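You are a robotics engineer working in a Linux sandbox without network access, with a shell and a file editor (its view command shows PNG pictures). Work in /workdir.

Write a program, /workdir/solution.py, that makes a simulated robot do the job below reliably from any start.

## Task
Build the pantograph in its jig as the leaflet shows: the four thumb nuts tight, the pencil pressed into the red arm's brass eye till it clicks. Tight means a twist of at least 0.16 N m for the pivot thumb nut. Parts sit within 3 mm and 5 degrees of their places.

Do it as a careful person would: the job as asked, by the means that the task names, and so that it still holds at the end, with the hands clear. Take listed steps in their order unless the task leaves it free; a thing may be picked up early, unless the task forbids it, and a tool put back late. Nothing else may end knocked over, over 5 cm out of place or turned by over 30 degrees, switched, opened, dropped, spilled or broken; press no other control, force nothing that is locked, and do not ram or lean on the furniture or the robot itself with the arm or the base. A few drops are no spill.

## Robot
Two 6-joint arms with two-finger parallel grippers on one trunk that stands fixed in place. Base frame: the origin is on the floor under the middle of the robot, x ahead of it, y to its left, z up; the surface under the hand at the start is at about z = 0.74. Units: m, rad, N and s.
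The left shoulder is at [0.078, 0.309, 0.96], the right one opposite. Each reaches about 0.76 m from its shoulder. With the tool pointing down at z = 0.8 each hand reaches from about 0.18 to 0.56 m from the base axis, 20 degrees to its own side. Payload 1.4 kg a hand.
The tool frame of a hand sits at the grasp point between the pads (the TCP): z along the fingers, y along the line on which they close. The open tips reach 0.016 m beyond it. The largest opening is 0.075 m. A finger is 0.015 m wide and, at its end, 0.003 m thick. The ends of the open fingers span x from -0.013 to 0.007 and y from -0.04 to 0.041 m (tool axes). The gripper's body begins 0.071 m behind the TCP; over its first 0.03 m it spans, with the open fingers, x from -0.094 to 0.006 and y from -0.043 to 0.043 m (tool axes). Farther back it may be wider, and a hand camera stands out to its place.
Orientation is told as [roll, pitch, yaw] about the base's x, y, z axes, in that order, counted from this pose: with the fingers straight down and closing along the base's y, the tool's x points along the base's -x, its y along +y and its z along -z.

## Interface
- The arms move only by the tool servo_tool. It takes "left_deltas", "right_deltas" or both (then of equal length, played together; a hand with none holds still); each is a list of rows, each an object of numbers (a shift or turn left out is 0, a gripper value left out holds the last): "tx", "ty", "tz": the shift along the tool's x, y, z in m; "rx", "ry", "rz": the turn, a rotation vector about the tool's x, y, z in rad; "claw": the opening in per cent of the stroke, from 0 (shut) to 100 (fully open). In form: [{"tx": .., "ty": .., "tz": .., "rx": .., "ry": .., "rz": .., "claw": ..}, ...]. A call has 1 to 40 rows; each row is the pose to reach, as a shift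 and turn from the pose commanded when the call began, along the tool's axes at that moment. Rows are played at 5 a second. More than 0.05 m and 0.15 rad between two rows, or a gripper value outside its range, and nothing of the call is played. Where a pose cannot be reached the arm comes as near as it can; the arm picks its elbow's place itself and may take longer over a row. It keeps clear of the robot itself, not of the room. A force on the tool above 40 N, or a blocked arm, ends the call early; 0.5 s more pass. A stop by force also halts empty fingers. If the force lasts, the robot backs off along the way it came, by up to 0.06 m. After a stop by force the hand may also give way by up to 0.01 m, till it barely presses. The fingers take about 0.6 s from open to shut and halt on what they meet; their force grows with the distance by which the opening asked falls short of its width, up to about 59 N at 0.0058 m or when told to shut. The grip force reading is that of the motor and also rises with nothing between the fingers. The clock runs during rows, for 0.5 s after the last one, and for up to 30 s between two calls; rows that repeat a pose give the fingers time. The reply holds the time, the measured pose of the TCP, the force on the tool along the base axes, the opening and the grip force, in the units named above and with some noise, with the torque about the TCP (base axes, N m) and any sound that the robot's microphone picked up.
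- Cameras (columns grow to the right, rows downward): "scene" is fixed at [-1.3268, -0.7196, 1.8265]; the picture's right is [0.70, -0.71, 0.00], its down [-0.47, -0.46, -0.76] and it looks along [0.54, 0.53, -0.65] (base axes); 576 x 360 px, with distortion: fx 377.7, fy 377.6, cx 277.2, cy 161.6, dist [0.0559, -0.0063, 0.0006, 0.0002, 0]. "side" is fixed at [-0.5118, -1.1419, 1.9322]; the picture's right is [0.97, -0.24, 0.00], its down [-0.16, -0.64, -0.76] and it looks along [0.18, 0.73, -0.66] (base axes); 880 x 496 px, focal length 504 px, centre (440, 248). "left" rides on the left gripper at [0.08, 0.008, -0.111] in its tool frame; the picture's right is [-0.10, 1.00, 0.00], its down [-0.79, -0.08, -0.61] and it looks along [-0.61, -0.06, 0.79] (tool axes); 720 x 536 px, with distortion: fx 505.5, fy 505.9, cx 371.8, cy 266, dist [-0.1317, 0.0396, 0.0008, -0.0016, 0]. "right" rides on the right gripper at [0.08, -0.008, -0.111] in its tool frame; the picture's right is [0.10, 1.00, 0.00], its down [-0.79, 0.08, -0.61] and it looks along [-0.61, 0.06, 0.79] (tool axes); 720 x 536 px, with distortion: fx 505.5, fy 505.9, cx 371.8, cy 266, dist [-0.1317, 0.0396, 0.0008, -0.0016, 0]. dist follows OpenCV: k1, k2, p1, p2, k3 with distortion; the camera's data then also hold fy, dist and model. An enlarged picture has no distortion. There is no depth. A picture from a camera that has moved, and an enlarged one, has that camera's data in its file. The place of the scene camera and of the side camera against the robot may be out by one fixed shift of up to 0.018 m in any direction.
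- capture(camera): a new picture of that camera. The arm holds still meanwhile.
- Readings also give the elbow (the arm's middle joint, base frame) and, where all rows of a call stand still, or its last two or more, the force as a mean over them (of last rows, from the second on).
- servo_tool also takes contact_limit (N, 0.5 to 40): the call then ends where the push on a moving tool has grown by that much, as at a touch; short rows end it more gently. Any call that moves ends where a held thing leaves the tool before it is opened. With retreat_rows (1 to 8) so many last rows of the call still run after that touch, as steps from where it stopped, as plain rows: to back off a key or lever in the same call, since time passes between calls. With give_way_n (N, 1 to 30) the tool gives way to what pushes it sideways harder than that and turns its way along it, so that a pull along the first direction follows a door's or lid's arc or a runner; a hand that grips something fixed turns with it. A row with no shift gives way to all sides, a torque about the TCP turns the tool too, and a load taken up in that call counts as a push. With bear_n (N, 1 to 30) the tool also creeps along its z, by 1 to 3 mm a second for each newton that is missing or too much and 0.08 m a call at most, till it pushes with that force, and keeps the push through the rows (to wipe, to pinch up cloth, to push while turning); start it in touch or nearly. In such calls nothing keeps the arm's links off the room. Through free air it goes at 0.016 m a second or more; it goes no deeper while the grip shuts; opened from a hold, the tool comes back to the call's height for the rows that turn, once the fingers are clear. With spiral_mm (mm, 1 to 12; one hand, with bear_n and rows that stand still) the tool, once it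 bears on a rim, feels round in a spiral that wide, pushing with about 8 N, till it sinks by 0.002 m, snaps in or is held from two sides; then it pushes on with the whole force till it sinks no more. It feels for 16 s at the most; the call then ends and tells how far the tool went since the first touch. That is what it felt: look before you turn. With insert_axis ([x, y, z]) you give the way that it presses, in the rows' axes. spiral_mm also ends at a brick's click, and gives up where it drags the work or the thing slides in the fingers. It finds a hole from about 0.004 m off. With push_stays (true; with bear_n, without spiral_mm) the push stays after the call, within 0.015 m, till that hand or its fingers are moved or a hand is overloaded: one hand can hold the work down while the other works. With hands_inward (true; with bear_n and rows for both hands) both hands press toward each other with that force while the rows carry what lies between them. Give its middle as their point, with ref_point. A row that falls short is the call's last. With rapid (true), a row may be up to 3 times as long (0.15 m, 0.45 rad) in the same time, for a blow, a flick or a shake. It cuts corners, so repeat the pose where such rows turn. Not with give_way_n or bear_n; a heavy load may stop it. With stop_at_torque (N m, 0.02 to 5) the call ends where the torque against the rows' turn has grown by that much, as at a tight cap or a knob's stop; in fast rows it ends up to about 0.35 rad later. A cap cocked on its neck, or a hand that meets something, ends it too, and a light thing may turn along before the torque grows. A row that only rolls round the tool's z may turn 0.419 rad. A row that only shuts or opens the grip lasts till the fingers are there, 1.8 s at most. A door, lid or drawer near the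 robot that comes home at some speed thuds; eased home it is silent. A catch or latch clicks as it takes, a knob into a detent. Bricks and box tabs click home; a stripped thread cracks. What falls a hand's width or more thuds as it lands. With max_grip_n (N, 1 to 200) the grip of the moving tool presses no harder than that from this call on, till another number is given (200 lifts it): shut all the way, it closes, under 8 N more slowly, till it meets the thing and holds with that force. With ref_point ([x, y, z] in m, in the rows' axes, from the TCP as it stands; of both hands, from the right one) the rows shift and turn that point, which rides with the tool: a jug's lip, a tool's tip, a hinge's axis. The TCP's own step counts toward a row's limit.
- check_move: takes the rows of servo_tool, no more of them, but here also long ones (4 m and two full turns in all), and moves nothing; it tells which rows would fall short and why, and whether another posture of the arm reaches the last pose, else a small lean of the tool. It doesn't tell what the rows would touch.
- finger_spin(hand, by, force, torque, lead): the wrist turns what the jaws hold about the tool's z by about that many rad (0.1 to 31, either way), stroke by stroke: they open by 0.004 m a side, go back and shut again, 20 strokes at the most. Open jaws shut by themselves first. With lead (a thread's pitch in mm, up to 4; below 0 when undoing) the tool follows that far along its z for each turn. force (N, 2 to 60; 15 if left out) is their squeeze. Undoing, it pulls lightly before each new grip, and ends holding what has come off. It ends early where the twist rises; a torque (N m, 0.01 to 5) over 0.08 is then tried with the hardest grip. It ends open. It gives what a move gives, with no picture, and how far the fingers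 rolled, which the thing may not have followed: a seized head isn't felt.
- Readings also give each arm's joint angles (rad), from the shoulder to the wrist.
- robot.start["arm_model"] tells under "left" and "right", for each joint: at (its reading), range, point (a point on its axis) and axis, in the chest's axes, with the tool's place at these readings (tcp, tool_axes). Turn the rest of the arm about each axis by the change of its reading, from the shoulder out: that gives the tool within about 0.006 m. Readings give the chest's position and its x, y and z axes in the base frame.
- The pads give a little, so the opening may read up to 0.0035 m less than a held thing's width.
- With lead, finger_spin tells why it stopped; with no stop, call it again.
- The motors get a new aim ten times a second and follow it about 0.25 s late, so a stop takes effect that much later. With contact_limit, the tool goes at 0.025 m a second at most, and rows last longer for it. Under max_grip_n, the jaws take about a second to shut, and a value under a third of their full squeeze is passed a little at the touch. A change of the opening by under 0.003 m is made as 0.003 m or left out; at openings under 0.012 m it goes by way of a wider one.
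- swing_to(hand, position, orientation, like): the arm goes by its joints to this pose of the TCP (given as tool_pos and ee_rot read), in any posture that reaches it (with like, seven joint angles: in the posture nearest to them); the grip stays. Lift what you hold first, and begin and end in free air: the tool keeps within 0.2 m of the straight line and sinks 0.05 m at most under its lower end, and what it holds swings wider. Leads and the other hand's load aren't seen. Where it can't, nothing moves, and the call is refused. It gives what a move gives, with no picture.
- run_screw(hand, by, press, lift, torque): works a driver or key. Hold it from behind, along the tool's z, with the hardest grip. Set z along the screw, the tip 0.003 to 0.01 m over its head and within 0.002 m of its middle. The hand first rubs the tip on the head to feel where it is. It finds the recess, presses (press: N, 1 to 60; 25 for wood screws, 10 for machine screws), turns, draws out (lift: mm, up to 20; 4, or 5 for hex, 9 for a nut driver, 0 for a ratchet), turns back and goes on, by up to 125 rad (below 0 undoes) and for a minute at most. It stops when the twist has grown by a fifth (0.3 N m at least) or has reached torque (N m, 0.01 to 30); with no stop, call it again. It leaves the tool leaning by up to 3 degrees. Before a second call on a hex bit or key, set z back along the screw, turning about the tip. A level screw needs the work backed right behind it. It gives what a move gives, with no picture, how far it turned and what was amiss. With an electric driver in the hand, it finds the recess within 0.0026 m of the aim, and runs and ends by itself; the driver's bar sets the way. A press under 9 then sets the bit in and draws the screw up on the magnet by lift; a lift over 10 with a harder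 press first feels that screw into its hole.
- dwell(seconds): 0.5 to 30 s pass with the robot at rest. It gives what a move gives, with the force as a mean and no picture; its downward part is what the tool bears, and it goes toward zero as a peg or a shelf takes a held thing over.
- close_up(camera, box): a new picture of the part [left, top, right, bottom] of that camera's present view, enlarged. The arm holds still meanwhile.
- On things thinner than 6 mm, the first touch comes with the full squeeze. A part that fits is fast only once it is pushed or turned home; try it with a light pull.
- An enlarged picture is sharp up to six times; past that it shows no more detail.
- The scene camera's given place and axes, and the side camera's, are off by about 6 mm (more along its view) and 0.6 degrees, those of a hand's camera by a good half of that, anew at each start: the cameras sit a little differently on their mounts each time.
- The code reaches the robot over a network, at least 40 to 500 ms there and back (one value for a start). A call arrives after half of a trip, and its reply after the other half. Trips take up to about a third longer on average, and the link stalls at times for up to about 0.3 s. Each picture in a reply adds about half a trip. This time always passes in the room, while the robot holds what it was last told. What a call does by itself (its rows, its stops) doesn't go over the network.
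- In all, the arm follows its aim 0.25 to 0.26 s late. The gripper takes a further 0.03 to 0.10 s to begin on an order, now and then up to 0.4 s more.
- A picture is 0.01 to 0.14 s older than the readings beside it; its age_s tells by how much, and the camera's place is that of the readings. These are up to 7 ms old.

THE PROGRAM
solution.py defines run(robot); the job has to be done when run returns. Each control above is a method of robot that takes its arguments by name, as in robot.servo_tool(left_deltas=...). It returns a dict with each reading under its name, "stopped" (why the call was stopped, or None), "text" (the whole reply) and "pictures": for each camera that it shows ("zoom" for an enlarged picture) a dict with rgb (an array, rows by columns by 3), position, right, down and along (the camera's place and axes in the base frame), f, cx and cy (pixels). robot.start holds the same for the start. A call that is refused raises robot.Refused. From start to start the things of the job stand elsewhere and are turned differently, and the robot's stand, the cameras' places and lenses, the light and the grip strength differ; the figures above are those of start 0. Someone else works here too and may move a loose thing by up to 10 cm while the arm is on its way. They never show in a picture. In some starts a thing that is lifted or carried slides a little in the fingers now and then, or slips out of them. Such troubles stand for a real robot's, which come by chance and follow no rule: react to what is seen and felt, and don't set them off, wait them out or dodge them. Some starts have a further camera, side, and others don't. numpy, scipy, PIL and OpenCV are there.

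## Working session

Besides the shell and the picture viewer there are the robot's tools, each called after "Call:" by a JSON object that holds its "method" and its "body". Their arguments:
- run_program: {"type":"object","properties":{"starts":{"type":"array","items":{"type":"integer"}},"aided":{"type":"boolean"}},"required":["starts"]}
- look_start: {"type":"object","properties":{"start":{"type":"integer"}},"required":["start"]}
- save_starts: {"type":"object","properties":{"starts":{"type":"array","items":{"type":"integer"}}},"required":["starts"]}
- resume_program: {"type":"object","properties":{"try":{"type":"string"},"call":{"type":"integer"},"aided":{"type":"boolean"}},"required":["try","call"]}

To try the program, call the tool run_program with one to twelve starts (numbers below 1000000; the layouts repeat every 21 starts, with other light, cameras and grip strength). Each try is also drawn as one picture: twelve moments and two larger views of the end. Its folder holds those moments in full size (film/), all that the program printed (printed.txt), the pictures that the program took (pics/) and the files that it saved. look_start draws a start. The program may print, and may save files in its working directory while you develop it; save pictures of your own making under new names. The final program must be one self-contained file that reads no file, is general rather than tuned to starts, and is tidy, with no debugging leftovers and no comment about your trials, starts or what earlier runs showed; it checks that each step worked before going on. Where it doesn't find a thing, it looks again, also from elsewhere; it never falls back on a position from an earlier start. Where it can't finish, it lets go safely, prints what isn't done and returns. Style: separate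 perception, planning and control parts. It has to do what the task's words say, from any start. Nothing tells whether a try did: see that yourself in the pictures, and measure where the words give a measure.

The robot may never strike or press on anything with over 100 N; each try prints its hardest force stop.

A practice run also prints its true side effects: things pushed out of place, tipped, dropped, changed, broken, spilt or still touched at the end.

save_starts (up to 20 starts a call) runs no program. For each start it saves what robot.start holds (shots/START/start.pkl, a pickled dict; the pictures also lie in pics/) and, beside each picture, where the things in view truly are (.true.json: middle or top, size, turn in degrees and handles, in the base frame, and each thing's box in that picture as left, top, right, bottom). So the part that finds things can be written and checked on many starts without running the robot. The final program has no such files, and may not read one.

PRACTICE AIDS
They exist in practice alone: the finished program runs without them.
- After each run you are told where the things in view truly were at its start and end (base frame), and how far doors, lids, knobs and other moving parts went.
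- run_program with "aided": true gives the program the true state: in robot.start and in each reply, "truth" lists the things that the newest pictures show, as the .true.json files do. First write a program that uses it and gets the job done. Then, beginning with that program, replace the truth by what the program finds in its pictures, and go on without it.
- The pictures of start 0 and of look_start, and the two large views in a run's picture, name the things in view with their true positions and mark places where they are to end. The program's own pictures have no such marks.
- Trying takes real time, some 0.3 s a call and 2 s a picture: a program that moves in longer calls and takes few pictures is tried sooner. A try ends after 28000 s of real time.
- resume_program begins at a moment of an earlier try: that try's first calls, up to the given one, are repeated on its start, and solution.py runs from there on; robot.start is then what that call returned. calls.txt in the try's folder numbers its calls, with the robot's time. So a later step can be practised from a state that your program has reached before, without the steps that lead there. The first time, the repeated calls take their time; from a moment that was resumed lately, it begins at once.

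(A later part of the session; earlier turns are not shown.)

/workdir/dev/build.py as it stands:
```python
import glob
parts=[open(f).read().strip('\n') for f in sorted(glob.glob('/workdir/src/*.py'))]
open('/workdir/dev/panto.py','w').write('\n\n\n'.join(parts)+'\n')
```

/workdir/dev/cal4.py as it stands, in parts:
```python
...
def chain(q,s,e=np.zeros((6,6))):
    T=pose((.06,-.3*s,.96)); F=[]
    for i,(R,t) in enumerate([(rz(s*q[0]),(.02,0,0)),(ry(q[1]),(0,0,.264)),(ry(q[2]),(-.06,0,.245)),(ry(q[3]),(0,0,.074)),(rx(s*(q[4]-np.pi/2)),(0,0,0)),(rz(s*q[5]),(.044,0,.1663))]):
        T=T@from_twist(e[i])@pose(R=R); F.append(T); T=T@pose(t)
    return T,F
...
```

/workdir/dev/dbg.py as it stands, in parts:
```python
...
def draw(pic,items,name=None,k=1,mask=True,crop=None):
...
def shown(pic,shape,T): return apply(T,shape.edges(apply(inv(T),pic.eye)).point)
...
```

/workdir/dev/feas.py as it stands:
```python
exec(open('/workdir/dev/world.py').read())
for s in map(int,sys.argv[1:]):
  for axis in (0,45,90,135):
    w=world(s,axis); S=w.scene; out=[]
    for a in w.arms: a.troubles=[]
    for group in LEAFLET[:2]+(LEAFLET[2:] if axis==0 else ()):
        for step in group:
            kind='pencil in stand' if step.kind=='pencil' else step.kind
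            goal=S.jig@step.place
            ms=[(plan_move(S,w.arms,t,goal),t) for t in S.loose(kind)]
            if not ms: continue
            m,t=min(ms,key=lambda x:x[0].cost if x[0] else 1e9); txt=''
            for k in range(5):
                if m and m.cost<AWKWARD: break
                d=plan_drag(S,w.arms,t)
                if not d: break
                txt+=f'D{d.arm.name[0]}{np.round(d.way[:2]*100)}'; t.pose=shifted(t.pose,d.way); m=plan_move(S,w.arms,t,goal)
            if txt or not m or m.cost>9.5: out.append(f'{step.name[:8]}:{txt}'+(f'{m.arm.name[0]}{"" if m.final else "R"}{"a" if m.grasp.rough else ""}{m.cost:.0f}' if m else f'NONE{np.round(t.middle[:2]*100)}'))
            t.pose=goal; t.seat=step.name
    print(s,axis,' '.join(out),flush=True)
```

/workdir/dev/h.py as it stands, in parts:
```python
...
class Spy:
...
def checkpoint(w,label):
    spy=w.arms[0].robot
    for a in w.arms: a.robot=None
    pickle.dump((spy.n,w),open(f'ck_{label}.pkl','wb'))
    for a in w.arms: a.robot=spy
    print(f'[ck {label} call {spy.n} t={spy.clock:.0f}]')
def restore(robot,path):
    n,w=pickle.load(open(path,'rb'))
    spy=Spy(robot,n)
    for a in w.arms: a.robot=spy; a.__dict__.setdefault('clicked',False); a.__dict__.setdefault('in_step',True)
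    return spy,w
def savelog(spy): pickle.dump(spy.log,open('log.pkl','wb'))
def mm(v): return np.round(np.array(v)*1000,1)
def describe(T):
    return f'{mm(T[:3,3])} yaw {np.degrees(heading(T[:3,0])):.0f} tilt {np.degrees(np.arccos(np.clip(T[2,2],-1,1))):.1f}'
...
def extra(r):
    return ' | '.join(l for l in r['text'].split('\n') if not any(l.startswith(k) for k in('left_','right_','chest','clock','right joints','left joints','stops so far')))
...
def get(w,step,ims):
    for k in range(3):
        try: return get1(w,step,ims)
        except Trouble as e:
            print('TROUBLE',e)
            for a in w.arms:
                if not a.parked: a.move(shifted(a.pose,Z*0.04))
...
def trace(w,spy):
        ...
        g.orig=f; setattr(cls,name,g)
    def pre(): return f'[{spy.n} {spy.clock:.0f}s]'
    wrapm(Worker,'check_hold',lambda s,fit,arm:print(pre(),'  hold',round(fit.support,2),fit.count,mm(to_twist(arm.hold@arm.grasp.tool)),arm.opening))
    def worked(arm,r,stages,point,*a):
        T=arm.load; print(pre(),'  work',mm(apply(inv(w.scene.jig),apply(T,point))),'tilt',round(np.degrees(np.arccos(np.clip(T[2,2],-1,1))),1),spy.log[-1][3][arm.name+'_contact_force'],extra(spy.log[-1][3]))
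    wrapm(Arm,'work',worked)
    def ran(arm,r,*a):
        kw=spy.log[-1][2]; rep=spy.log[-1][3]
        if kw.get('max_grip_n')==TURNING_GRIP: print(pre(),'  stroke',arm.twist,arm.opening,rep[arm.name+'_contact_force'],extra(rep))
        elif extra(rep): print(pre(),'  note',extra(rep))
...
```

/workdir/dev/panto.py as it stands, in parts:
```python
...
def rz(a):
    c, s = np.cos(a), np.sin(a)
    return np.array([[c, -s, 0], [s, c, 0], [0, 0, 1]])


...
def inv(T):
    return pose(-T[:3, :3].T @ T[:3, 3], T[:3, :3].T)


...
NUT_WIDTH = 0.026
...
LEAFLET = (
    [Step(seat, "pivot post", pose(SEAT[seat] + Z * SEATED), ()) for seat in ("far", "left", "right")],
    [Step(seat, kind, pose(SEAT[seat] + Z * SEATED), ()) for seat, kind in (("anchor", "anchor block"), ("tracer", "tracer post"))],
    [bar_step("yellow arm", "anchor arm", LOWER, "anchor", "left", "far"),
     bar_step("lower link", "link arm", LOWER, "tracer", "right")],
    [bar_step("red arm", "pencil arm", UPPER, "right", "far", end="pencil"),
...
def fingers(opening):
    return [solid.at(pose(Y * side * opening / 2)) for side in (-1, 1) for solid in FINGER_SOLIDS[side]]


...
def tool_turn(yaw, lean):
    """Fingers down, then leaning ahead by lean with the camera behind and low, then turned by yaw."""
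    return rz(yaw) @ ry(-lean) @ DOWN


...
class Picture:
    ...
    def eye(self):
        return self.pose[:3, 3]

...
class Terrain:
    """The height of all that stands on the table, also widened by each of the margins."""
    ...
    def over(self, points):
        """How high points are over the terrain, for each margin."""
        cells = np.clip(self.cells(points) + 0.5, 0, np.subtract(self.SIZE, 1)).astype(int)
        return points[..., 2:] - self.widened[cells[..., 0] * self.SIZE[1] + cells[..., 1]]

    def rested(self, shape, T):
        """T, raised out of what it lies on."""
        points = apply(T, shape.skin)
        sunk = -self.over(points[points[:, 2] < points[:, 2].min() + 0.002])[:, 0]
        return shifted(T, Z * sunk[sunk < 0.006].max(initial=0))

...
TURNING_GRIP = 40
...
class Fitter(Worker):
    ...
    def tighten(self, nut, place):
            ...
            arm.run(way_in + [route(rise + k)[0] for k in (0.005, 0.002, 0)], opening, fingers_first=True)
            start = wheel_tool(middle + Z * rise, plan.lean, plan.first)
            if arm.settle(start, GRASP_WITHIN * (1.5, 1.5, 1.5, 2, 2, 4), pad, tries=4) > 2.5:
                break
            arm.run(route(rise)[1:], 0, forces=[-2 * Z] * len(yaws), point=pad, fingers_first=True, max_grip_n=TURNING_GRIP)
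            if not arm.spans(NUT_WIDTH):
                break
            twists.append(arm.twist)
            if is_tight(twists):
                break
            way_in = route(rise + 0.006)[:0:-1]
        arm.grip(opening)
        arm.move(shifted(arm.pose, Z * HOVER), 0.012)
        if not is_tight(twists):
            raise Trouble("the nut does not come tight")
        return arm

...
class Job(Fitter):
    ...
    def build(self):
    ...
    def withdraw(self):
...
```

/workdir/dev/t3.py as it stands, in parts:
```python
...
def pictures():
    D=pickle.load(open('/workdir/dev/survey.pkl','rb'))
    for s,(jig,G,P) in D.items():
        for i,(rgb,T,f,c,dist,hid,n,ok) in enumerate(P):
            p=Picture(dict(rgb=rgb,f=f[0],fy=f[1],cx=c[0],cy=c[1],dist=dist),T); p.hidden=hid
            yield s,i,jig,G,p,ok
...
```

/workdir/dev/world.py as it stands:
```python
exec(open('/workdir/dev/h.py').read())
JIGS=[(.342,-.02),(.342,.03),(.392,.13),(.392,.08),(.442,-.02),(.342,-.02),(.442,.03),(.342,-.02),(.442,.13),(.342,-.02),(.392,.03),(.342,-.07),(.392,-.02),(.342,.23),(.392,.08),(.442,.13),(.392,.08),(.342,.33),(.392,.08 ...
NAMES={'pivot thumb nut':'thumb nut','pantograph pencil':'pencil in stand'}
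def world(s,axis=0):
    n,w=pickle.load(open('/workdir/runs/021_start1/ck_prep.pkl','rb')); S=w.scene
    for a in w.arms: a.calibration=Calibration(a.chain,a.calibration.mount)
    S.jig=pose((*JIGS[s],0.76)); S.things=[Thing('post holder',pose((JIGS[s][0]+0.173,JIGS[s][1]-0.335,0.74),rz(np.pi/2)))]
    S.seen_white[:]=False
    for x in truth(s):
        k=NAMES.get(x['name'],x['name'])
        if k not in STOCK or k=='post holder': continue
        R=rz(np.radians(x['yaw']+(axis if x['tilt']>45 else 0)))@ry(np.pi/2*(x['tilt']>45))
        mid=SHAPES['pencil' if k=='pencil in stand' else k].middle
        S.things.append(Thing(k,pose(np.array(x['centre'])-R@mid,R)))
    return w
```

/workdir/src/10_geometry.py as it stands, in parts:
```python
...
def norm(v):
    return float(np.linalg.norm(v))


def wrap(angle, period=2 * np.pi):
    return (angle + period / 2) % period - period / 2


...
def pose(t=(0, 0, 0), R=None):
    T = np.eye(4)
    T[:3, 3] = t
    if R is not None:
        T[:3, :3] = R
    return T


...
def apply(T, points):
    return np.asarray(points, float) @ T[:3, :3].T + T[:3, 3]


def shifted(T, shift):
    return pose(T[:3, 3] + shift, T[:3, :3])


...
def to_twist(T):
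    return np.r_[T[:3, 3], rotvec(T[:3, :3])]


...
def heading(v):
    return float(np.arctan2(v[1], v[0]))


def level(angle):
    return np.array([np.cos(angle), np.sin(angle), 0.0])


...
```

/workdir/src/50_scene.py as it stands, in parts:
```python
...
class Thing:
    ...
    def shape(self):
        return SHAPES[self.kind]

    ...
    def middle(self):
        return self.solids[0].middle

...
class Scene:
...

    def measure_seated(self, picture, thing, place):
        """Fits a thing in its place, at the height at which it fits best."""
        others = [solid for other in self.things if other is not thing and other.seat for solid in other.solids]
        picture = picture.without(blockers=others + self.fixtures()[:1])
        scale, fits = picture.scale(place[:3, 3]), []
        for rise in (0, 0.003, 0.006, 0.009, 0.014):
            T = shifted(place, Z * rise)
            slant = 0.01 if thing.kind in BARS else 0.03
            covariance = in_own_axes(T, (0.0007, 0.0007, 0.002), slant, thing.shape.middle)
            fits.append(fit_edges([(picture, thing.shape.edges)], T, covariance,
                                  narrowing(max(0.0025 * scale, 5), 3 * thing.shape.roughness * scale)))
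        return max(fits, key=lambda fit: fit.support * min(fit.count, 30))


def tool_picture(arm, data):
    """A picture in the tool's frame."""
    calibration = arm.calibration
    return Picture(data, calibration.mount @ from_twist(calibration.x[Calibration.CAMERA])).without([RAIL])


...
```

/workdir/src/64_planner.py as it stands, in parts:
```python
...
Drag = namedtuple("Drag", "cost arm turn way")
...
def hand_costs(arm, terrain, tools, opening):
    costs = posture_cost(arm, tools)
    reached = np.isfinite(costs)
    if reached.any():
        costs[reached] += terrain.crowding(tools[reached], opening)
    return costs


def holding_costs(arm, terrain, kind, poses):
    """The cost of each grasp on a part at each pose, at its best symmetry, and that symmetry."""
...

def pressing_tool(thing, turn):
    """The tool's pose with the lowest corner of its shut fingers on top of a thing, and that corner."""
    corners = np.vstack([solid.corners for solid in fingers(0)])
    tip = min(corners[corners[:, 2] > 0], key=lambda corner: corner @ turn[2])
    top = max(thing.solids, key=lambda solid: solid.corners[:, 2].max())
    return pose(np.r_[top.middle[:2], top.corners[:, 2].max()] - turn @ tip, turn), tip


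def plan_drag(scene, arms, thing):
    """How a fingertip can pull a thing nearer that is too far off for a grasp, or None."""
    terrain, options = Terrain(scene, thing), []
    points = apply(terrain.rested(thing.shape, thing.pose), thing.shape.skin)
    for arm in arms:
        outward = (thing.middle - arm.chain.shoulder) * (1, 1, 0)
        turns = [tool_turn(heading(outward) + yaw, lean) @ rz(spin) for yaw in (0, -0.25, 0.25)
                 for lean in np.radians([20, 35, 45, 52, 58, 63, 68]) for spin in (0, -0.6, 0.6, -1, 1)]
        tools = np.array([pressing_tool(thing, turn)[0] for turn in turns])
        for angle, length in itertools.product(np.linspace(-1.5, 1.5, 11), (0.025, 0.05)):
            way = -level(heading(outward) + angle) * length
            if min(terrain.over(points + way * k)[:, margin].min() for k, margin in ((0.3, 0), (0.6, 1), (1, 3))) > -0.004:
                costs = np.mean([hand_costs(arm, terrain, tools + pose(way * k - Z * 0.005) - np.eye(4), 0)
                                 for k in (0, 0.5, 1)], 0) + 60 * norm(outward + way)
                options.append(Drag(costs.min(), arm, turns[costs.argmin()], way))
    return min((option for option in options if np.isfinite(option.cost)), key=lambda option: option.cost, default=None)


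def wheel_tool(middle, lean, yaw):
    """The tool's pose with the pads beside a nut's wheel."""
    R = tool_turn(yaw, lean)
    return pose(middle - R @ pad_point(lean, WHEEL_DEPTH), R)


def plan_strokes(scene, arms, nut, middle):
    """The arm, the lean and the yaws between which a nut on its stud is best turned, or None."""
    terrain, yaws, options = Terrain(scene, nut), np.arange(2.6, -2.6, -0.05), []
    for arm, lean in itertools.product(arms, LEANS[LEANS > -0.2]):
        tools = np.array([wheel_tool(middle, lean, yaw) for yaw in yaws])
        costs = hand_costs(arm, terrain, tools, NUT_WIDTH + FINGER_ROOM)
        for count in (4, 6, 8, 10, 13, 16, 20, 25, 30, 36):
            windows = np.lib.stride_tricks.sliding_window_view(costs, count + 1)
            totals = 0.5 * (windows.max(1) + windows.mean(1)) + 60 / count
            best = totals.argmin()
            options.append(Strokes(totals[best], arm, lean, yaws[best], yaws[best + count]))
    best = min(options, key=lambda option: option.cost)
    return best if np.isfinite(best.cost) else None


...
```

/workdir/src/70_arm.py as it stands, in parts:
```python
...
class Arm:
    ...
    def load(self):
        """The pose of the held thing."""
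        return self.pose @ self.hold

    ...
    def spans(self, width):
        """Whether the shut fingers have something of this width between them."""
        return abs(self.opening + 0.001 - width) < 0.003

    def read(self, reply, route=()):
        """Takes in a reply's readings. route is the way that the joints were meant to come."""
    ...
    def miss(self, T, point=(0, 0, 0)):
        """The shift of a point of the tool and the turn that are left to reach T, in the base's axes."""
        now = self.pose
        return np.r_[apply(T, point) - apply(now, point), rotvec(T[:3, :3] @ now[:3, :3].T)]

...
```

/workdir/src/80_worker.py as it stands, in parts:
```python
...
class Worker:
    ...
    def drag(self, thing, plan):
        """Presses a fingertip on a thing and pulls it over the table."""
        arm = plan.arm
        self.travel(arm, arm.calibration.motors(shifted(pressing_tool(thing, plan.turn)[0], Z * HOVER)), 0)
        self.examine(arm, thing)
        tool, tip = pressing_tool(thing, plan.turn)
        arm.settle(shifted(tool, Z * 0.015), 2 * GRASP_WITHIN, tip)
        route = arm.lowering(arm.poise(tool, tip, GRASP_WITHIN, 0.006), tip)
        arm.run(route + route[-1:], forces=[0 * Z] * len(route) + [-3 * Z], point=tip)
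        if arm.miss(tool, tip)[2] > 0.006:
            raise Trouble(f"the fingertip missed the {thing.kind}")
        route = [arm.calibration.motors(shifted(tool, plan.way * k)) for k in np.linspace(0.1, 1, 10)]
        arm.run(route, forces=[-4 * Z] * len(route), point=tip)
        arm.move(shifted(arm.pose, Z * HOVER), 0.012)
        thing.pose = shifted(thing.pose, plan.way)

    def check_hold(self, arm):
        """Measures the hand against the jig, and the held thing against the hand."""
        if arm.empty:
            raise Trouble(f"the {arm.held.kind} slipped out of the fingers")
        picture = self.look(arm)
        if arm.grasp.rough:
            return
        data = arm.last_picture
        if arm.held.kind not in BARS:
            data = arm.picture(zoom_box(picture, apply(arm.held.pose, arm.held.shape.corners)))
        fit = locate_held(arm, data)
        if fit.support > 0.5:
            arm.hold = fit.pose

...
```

```bash
cd /workdir; python - <<'E'
p='src/64_planner.py'
s=open(p).read()
a=s.index('def pressing_tool('); b=s.index('def wheel_tool(')
s=s[:a]+'''def pressing_tool(thing, turn):
    """The tool's pose with the lowest corner of its shut fingers just beyond the middle of a thing's top, and that corner."""
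    corners = np.vstack([solid.corners for solid in fingers(0)])
    corners = corners[corners[:, 2] > 0]
    tip = corners[corners @ turn[2] < (corners @ turn[2]).min() + 0.003].mean(0)
    top = max(thing.solids, key=lambda solid: solid.corners[:, 2].max())
    point = np.r_[top.middle[:2], top.corners[:, 2].max()] + 0.003 * level(heading(turn[:, 2]))
    return pose(point - turn @ tip, turn), tip


def plan_drag(scene, arms, thing):
    """How a fingertip can pull a thing to where it is easier to grasp, or None."""
    terrain, options = Terrain(scene, thing), []
    start = terrain.rested(thing.shape, thing.pose)
    points = apply(start, thing.shape.skin)
    for arm in arms:
        outward = (thing.middle - arm.chain.shoulder) * (1, 1, 0)
        turns = [tool_turn(heading(outward) + yaw, lean) @ rz(spin) for yaw in (0, -0.25, 0.25)
                 for lean in np.radians([20, 35, 45, 52, 57, 62, 67]) for spin in (0, -0.8, 0.8, -np.pi / 2, np.pi / 2)]
        tools = np.array([pressing_tool(thing, turn)[0] for turn in turns])
        ways = [-level(heading(outward) + angle) * length for angle in np.linspace(-1.5, 1.5, 11) for length in (0.025, 0.05)]
        ways = [way for way in ways if all((terrain.over(points + way * k)[:, 0] < -0.004).mean() < 0.03 for k in (0.5, 1))]
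        if not ways:
            continue
        gains = holding_costs(arm, terrain, thing.kind, [shifted(start, way) for way in ways])[0].min(1)
        for way, gain in zip(ways, np.minimum(gains, 6)):
            costs = np.mean([hand_costs(arm, terrain, tools + pose(way * k - Z * 0.004) - np.eye(4), 0) for k in (0, 0.5, 1)], 0)
            costs += gain + 60 * norm(outward + way) + 0.5 * (terrain.over(points + way).min(0) < -0.004).sum()
            options.append(Drag(costs.min(), arm, turns[costs.argmin()], way))
    return min((option for option in options if np.isfinite(option.cost)), key=lambda option: option.cost, default=None)


'''+s[b:]
open(p,'w').write(s)
p='src/80_worker.py'
s=open(p).read()
s=s.replace('if arm.miss(tool, tip)[2] > 0.006:','if arm.miss(tool, tip)[2] > 0.009:')
open(p,'w').write(s)
E
python dev/build.py; sed -i 's/for axis in (0,45,90,135):/for axis in (0,45,90):/; s/LEAFLET\[:2\]+(LEAFLET\[2:\] if axis==0 else ())/LEAFLET[:2]/' dev/feas.py
time (python dev/feas.py 6 > /tmp/a.txt 2>&1 &  python dev/feas.py 2 4 > /tmp/b.txt 2>&1; wait); cat /tmp/a.txt /tmp/b.txt
cat >> dev/h.py <<'E'
def short(T): return f'{np.round(T[:3,3]*1000).astype(int)} L{np.degrees(np.arccos(np.clip(-T[2,2],-1,1))):.0f} y{np.degrees(wrap(heading(T[:3,1])-np.pi/2)):.0f}'
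def watch(job,spy,pics=True):
    """Logs what the job does, saves checkpoints and overlay pictures."""
    def pre(): return f'[{spy.n} {spy.clock:.0f}s]'
    def wrapm(cls,name,before=None,after=None):
        f=getattr(cls,name); f=getattr(f,'orig',f)
        def g(self,*a,**k):
            if before: before(self,*a)
            r=f(self,*a,**k)
            if after: after(self,r,*a)
            return r
        g.orig=f; setattr(cls,name,g)
    def wrapf(name,after):
        f=getattr(panto,name); f=getattr(f,'orig',f)
        def g(*a,**k):
            r=f(*a,**k); after(r,*a); return r
        g.orig=f; setattr(panto,name,g)
    os.makedirs('o',exist_ok=True)
    def save(tag,im): cv2.imwrite(f'o/{spy.n:04d}_{tag}.jpg',im)
    def ck(self,step):
        sb=self.setbacks; self.setbacks=None
        checkpoint(self,f'{spy.n}'); self.setbacks=sb
        print(pre(),'STEP',step.name,flush=True); savelog(spy)
    wrapm(Job,'perform',ck)
    wrapm(Job,'regroup',lambda s,step:print(pre(),'REGROUP',[(a.name,a.held and a.held.kind,a.opening) for a in s.arms if not a.parked]))
    wrapm(Worker,'prepare',None,lambda s,r:print(pre(),'prepared',describe(s.scene.jig),[(t.kind[:8],round(t.score,2),*np.round(t.middle[:2]*100).astype(int).tolist()) for t in s.scene.things]))
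    wrapm(Worker,'survey',lambda s,*a:print(pre(),'survey'))
    wrapm(Worker,'seek',lambda s,k,p,e:print(pre(),'seek',mm(p)))
    wrapm(Worker,'inspect',None,lambda s,r,arm,t,*a:None if t in r else print(pre(),' inspect: not seen',t.kind,mm(t.middle),t in s.scene.things))
    wrapm(Worker,'pick',lambda s,t,m:print(pre(),' pick',t.kind,round(t.score,2),m.arm.name,'final' if m.final else 'RELAY',round(m.cost,1),m.grasp.width,'rough'*m.grasp.rough,short(t.pose@m.grasp.tool),'->',short(m.goal@m.grasp.tool)))
    wrapm(Worker,'drag',lambda s,t,d:print(pre(),' drag',t.kind,d.arm.name,short(pressing_tool(t,d.turn)[0]),mm(d.way)))
    def measured(s,fit,pic,t,T,*a):
        print(pre(),'  measure',t.kind,round(fit.support,2),fit.count,mm(fit.pose[:3,3]-t.pose[:3,3]),describe(fit.pose))
        save('meas',draw(pic,[(shown(pic,t.shape,fit.pose),(0,0,255))]))
    wrapm(Scene,'measure',None,measured)
    def seated(s,fit,pic,t,T):
        print(pre(),'  seated',t.kind,round(fit.support,2),fit.count,mm(apply(fit.pose,t.shape.middle)-apply(T,t.shape.middle)))
        save('seat',draw(pic,[(shown(pic,t.shape,fit.pose),(0,0,255))]))
    wrapm(Scene,'measure_seated',None,seated)
    def held(fit,arm,data):
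        d=to_twist(fit.pose@arm.grasp.tool)
        print(pre(),'  hold',round(fit.support,2),fit.count,mm(d[:3]),np.round(np.degrees(d[3:]),1),arm.opening)
        tp=tool_picture(arm,data); save('hold',draw(tp,[(shown(tp,arm.held.shape,fit.pose),(0,0,255))]))
    wrapf('locate_held',held)
    def worked(arm,r,stages,point,*a):
        T=arm.load; print(pre(),'  work',mm(apply(inv(job.scene.jig),apply(T,point))),'tilt',round(np.degrees(np.arccos(np.clip(T[2,2],-1,1))),1),spy.log[-1][3][arm.name+'_contact_force'],extra(spy.log[-1][3]))
    wrapm(Arm,'work',None,worked)
    strokes=[]
    def ran(arm,r,*a):
        kw=spy.log[-1][2]; rep=spy.log[-1][3]
        if kw.get('max_grip_n')==TURNING_GRIP: strokes.append(arm.twist if arm.spans(NUT_WIDTH) else ('open',arm.opening))
        if extra(rep): print(pre(),'  note',extra(rep)[:200])
    wrapm(Arm,'run',None,ran)
    wrapf('plan_strokes',lambda p,*a:(strokes.clear(),print(pre(),' strokes',p and (p.arm.name,np.round(np.degrees(p[2:]))))))
    def tight(r,tw):
        if sys._getframe(2).f_code.co_name=='tighten' and getattr(tight,'n',-1)==len(tw): print(pre(),'  twists',strokes)
        tight.n=len(tw)
    wrapf('is_tight',tight)
def play(robot,path=None,until=None):
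    if path:
        spy,job=restore(robot,path); job.setbacks=(Trouble,robot.Refused)
    else:
        spy=Spy(robot); job=Job(spy)
    watch(job,spy)
    if until:
        ns=Job.next_step
        Job.next_step=lambda s:None if until in s.done else ns(s)
    try:
        job.build(); job.withdraw()
    except Exception:
        traceback.print_exc(file=sys.stdout)
    savelog(spy)
    out=sys.stdout
    print('\n'*40+'RESULT',f'{spy.clock:.0f}s',dict(job.failures),'undone',[s.name for g in LEAFLET for s in g if s.name not in job.done])
E
cat > solution.py <<'E'
exec(open('/workdir/dev/h.py').read())
def run(robot):
    n,w=pickle.load(open('/workdir/runs/036_start1/ck_right_nut.pkl','rb'))
    w.__class__=Job; w.ready=True; w.failures=Counter(); w.last_place=None; w.done={t.seat for t in w.scene.things if t.seat}
    for a in w.arms: a.troubles=[]
    pickle.dump((n,w),open('c.pkl','wb'))
    play(robot,'c.pkl')
E
```

```text
6 0 right:Dr[-2. -5.]Dr[-0. -2.]Dr[-1. -5.]rRa15 tracer:rR10
6 45 right:Dr[-3. -4.]Dr[-0. -5.]Dr[-1. -5.]rRa15 tracer:Dr[-5. -1.]rR9
6 90 right:NONE[75. -4.] tracer:rR11
2 0 right:Dr[-5. -2.]r5
2 45 right:Dr[-5. -2.]r5
2 90 right:Dr[-5. -2.]r5
4 0 anchor:Dr[-5. -2.]r5
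4 45 anchor:Dr[-5. -2.]r5 tracer:Dr[-4. -3.]rRa13
4 90 anchor:Dr[-5. -2.]r5 tracer:Dr[-4. -3.]rRa16
real	0m27.941s
user	0m52.039s
sys	0m0.409s
```

Call:
{"method": "resume_program", "body": {"try": "runs/036_start1", "call": 746}}

```text
start 1: the program ran to its end; ended at 2528 s after 525 calls; force stops 0; side effects: none; picture: runs/041_start1/film.png
truly, at the start (base frame, m): pivot post middle [0.662, -0.073, 0.767], turned -110.0 degrees; tracer post middle [0.331, -0.348, 0.749], turned 130.0 degrees; pivot post middle [0.404, -0.282, 0.767], turned -15.0 degrees; pivot post middle [0.644, -0.43, 0.767], turned -164.0 degrees; anchor block middle [0.619, -0.208, 0.763], turned -94.0 degrees; anchor arm middle [0.414, 0.329, 0.759], turned 166.0 degrees; link arm middle [0.424, 0.368, 0.759], turned 166.0 degrees; pencil arm middle [0.433, 0.407, 0.759], turned 166.0 degrees; link arm middle [0.442, 0.446, 0.759], turned 166.0 degrees; pivot thumb nut middle [0.371, -0.326, 0.747], turned 71.0 degrees; pivot thumb nut middle [0.301, -0.415, 0.747], turned -74.0 degrees; pivot thumb nut middle [0.51, -0.214, 0.747], turned 128.0 degrees; pivot thumb nut middle [0.734, -0.313, 0.747], turned -58.0 degrees; pantograph pencil middle [0.457, -0.427, 0.783], turned -82.0 degrees; arm rest middle [0.428, 0.388, 0.748], turned -104.0 degrees; post holder middle [0.515, -0.305, 0.749], turned -90.0 degrees
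truly, at the end (base frame, m): pivot post middle [0.45, -0.06, 0.771], turned -92.0 degrees; tracer post middle [0.343, 0.03, 0.771], turned -2.0 degrees; pivot post middle [0.45, 0.12, 0.771], turned -92.0 degrees; anchor block middle [0.343, 0.21, 0.767], turned 0.0 degrees; anchor arm middle [0.45, 0.12, 0.777], turned 140.0 degrees; link arm middle [0.396, -0.015, 0.777], turned 140.0 degrees; pencil arm middle [0.449, -0.06, 0.783], turned -140.0 degrees; link arm middle [0.396, 0.075, 0.783], turned -140.0 degrees; pivot thumb nut middle [0.557, 0.03, 0.793], turned 15.0 degrees; pivot thumb nut middle [0.45, 0.12, 0.793], turned -28.0 degrees; pivot thumb nut middle [0.45, -0.06, 0.793], turned 25.0 degrees; pivot thumb nut middle [0.343, 0.03, 0.793], turned -45.0 degrees; pantograph pencil middle [0.397, -0.053, 0.773], turned 48.0 degrees; side upright middle [0.46, 0.635, 0.845], turned -90.0 degrees; pencil stand middle [0.457, -0.427, 0.762], turned -82.0 degrees; brass thumb nut middle [0.355, 0.61, 0.747], turned -90.0 degrees
2] tilt 0.4 [-1.9, -0.3, 4.1] 
pencil: the pencil does not go into the eye
[927 1826s] REGROUP [('right', 'pencil', 0.0061)]
[931 1830s]   hold 0.54 76 [ 5.8 -0.1  1.3] [-0.6 -8.4 -0. ] 0.0061
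[932 1833s]   work [ 26.8 -75.5  39.4] tilt 0.3 [1.0, -0.3, 3.4] 
[ck 934 call 934 t=1836]
[934 1836s] STEP pencil
[936 1839s]  inspect: not seen pencil [369.9 -35.8 805.9] False
[936 1839s]  pick pencil 0.54 right final 3.6 0.008  [378 -43 776] L45 y0 -> [ 343 -140  819] L42 y105
[940 1845s]   measure pencil 0.3 46 [ 2.8 -0.1  3.3] [456.6 -43.  775. ] yaw 168 tilt 88.8
pencil: the pencil is not where it was
[940 1845s] REGROUP [('right', None, 0.0205)]
[ck 941 call 941 t=1847]
[941 1847s] STEP pencil
[941 1847s] seek [406.8 -43.1 774. ]
[949 1866s]  inspect: not seen pencil [406.8 -40.8 769.9] True
[949 1866s]  pick pencil 0.45 left final 5.2 0.008  [382 -41 776] L61 y0 -> [ 348 -132  815] L36 y60
[953 1872s]   measure pencil 0.0 5 [76.4 -7.7  0. ] [529.9 -48.2 775.5] yaw 2 tilt 96.8
pencil: the pencil is not where it was
[953 1872s] REGROUP [('left', None, 0.0201)]
[ck 954 call 954 t=1875]
[954 1875s] STEP pencil
[954 1875s] seek [406.8 -40.8 769.9]
[960 1886s] survey
[1016 2006s]  inspect: not seen pencil [423.8 161.3 774.1] True
[1016 2006s]  drag pencil left [440 151 799] L35 y19 [-15.1  47.7  -0. ]
[1019 2010s]   measure pencil 0.23 26 [-6.1 -3.2 -0.3] [385.7 190.6 762.4] yaw -41 tilt 75.9
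pencil: the pencil is not where it was
[1019 2010s] REGROUP [('left', None, 0.0)]
[ck 1020 call 1020 t=2012]
[1020 2012s] STEP pencil
[1020 2012s] seek [423.8 161.3 774.1]
[1026 2023s] survey
[1082 2139s]  inspect: not seen pencil [421.9 162.8 774.1] True
[1082 2139s]  drag pencil left [433 145 800] L20 y55 [-15.2  47.6  -0. ]
[1085 2144s]   measure pencil 0.21 28 [-5.6 -7.9 -0.4] [384.4 187.4 761.9] yaw -39 tilt 74.6
pencil: the pencil is not where it was
[1085 2144s] REGROUP [('left', None, 0.0)]
[ck 1086 call 1086 t=2146]
[1086 2146s] STEP pencil
[1086 2146s] seek [421.9 162.8 774.1]
[1092 2157s] survey
pencil: no pencil is found
[1146 2270s] REGROUP [('left', None, 0.0749)]
[ck 1147 call 1147 t=2273]
[1147 2273s] STEP pencil
[1147 2273s] seek [421.9 162.8 774.1]
[1153 2282s] survey
pencil: no pencil is found
[1207 2395s] REGROUP [('left', None, 0.0749)]
[ck 1208 call 1208 t=2398]
[1208 2398s] STEP pencil
[1208 2398s] seek [421.9 162.8 774.1]
[1214 2408s] survey
pencil: no pencil is found








































RESULT 2528s {'pencil': 8} undone ['pencil']
```

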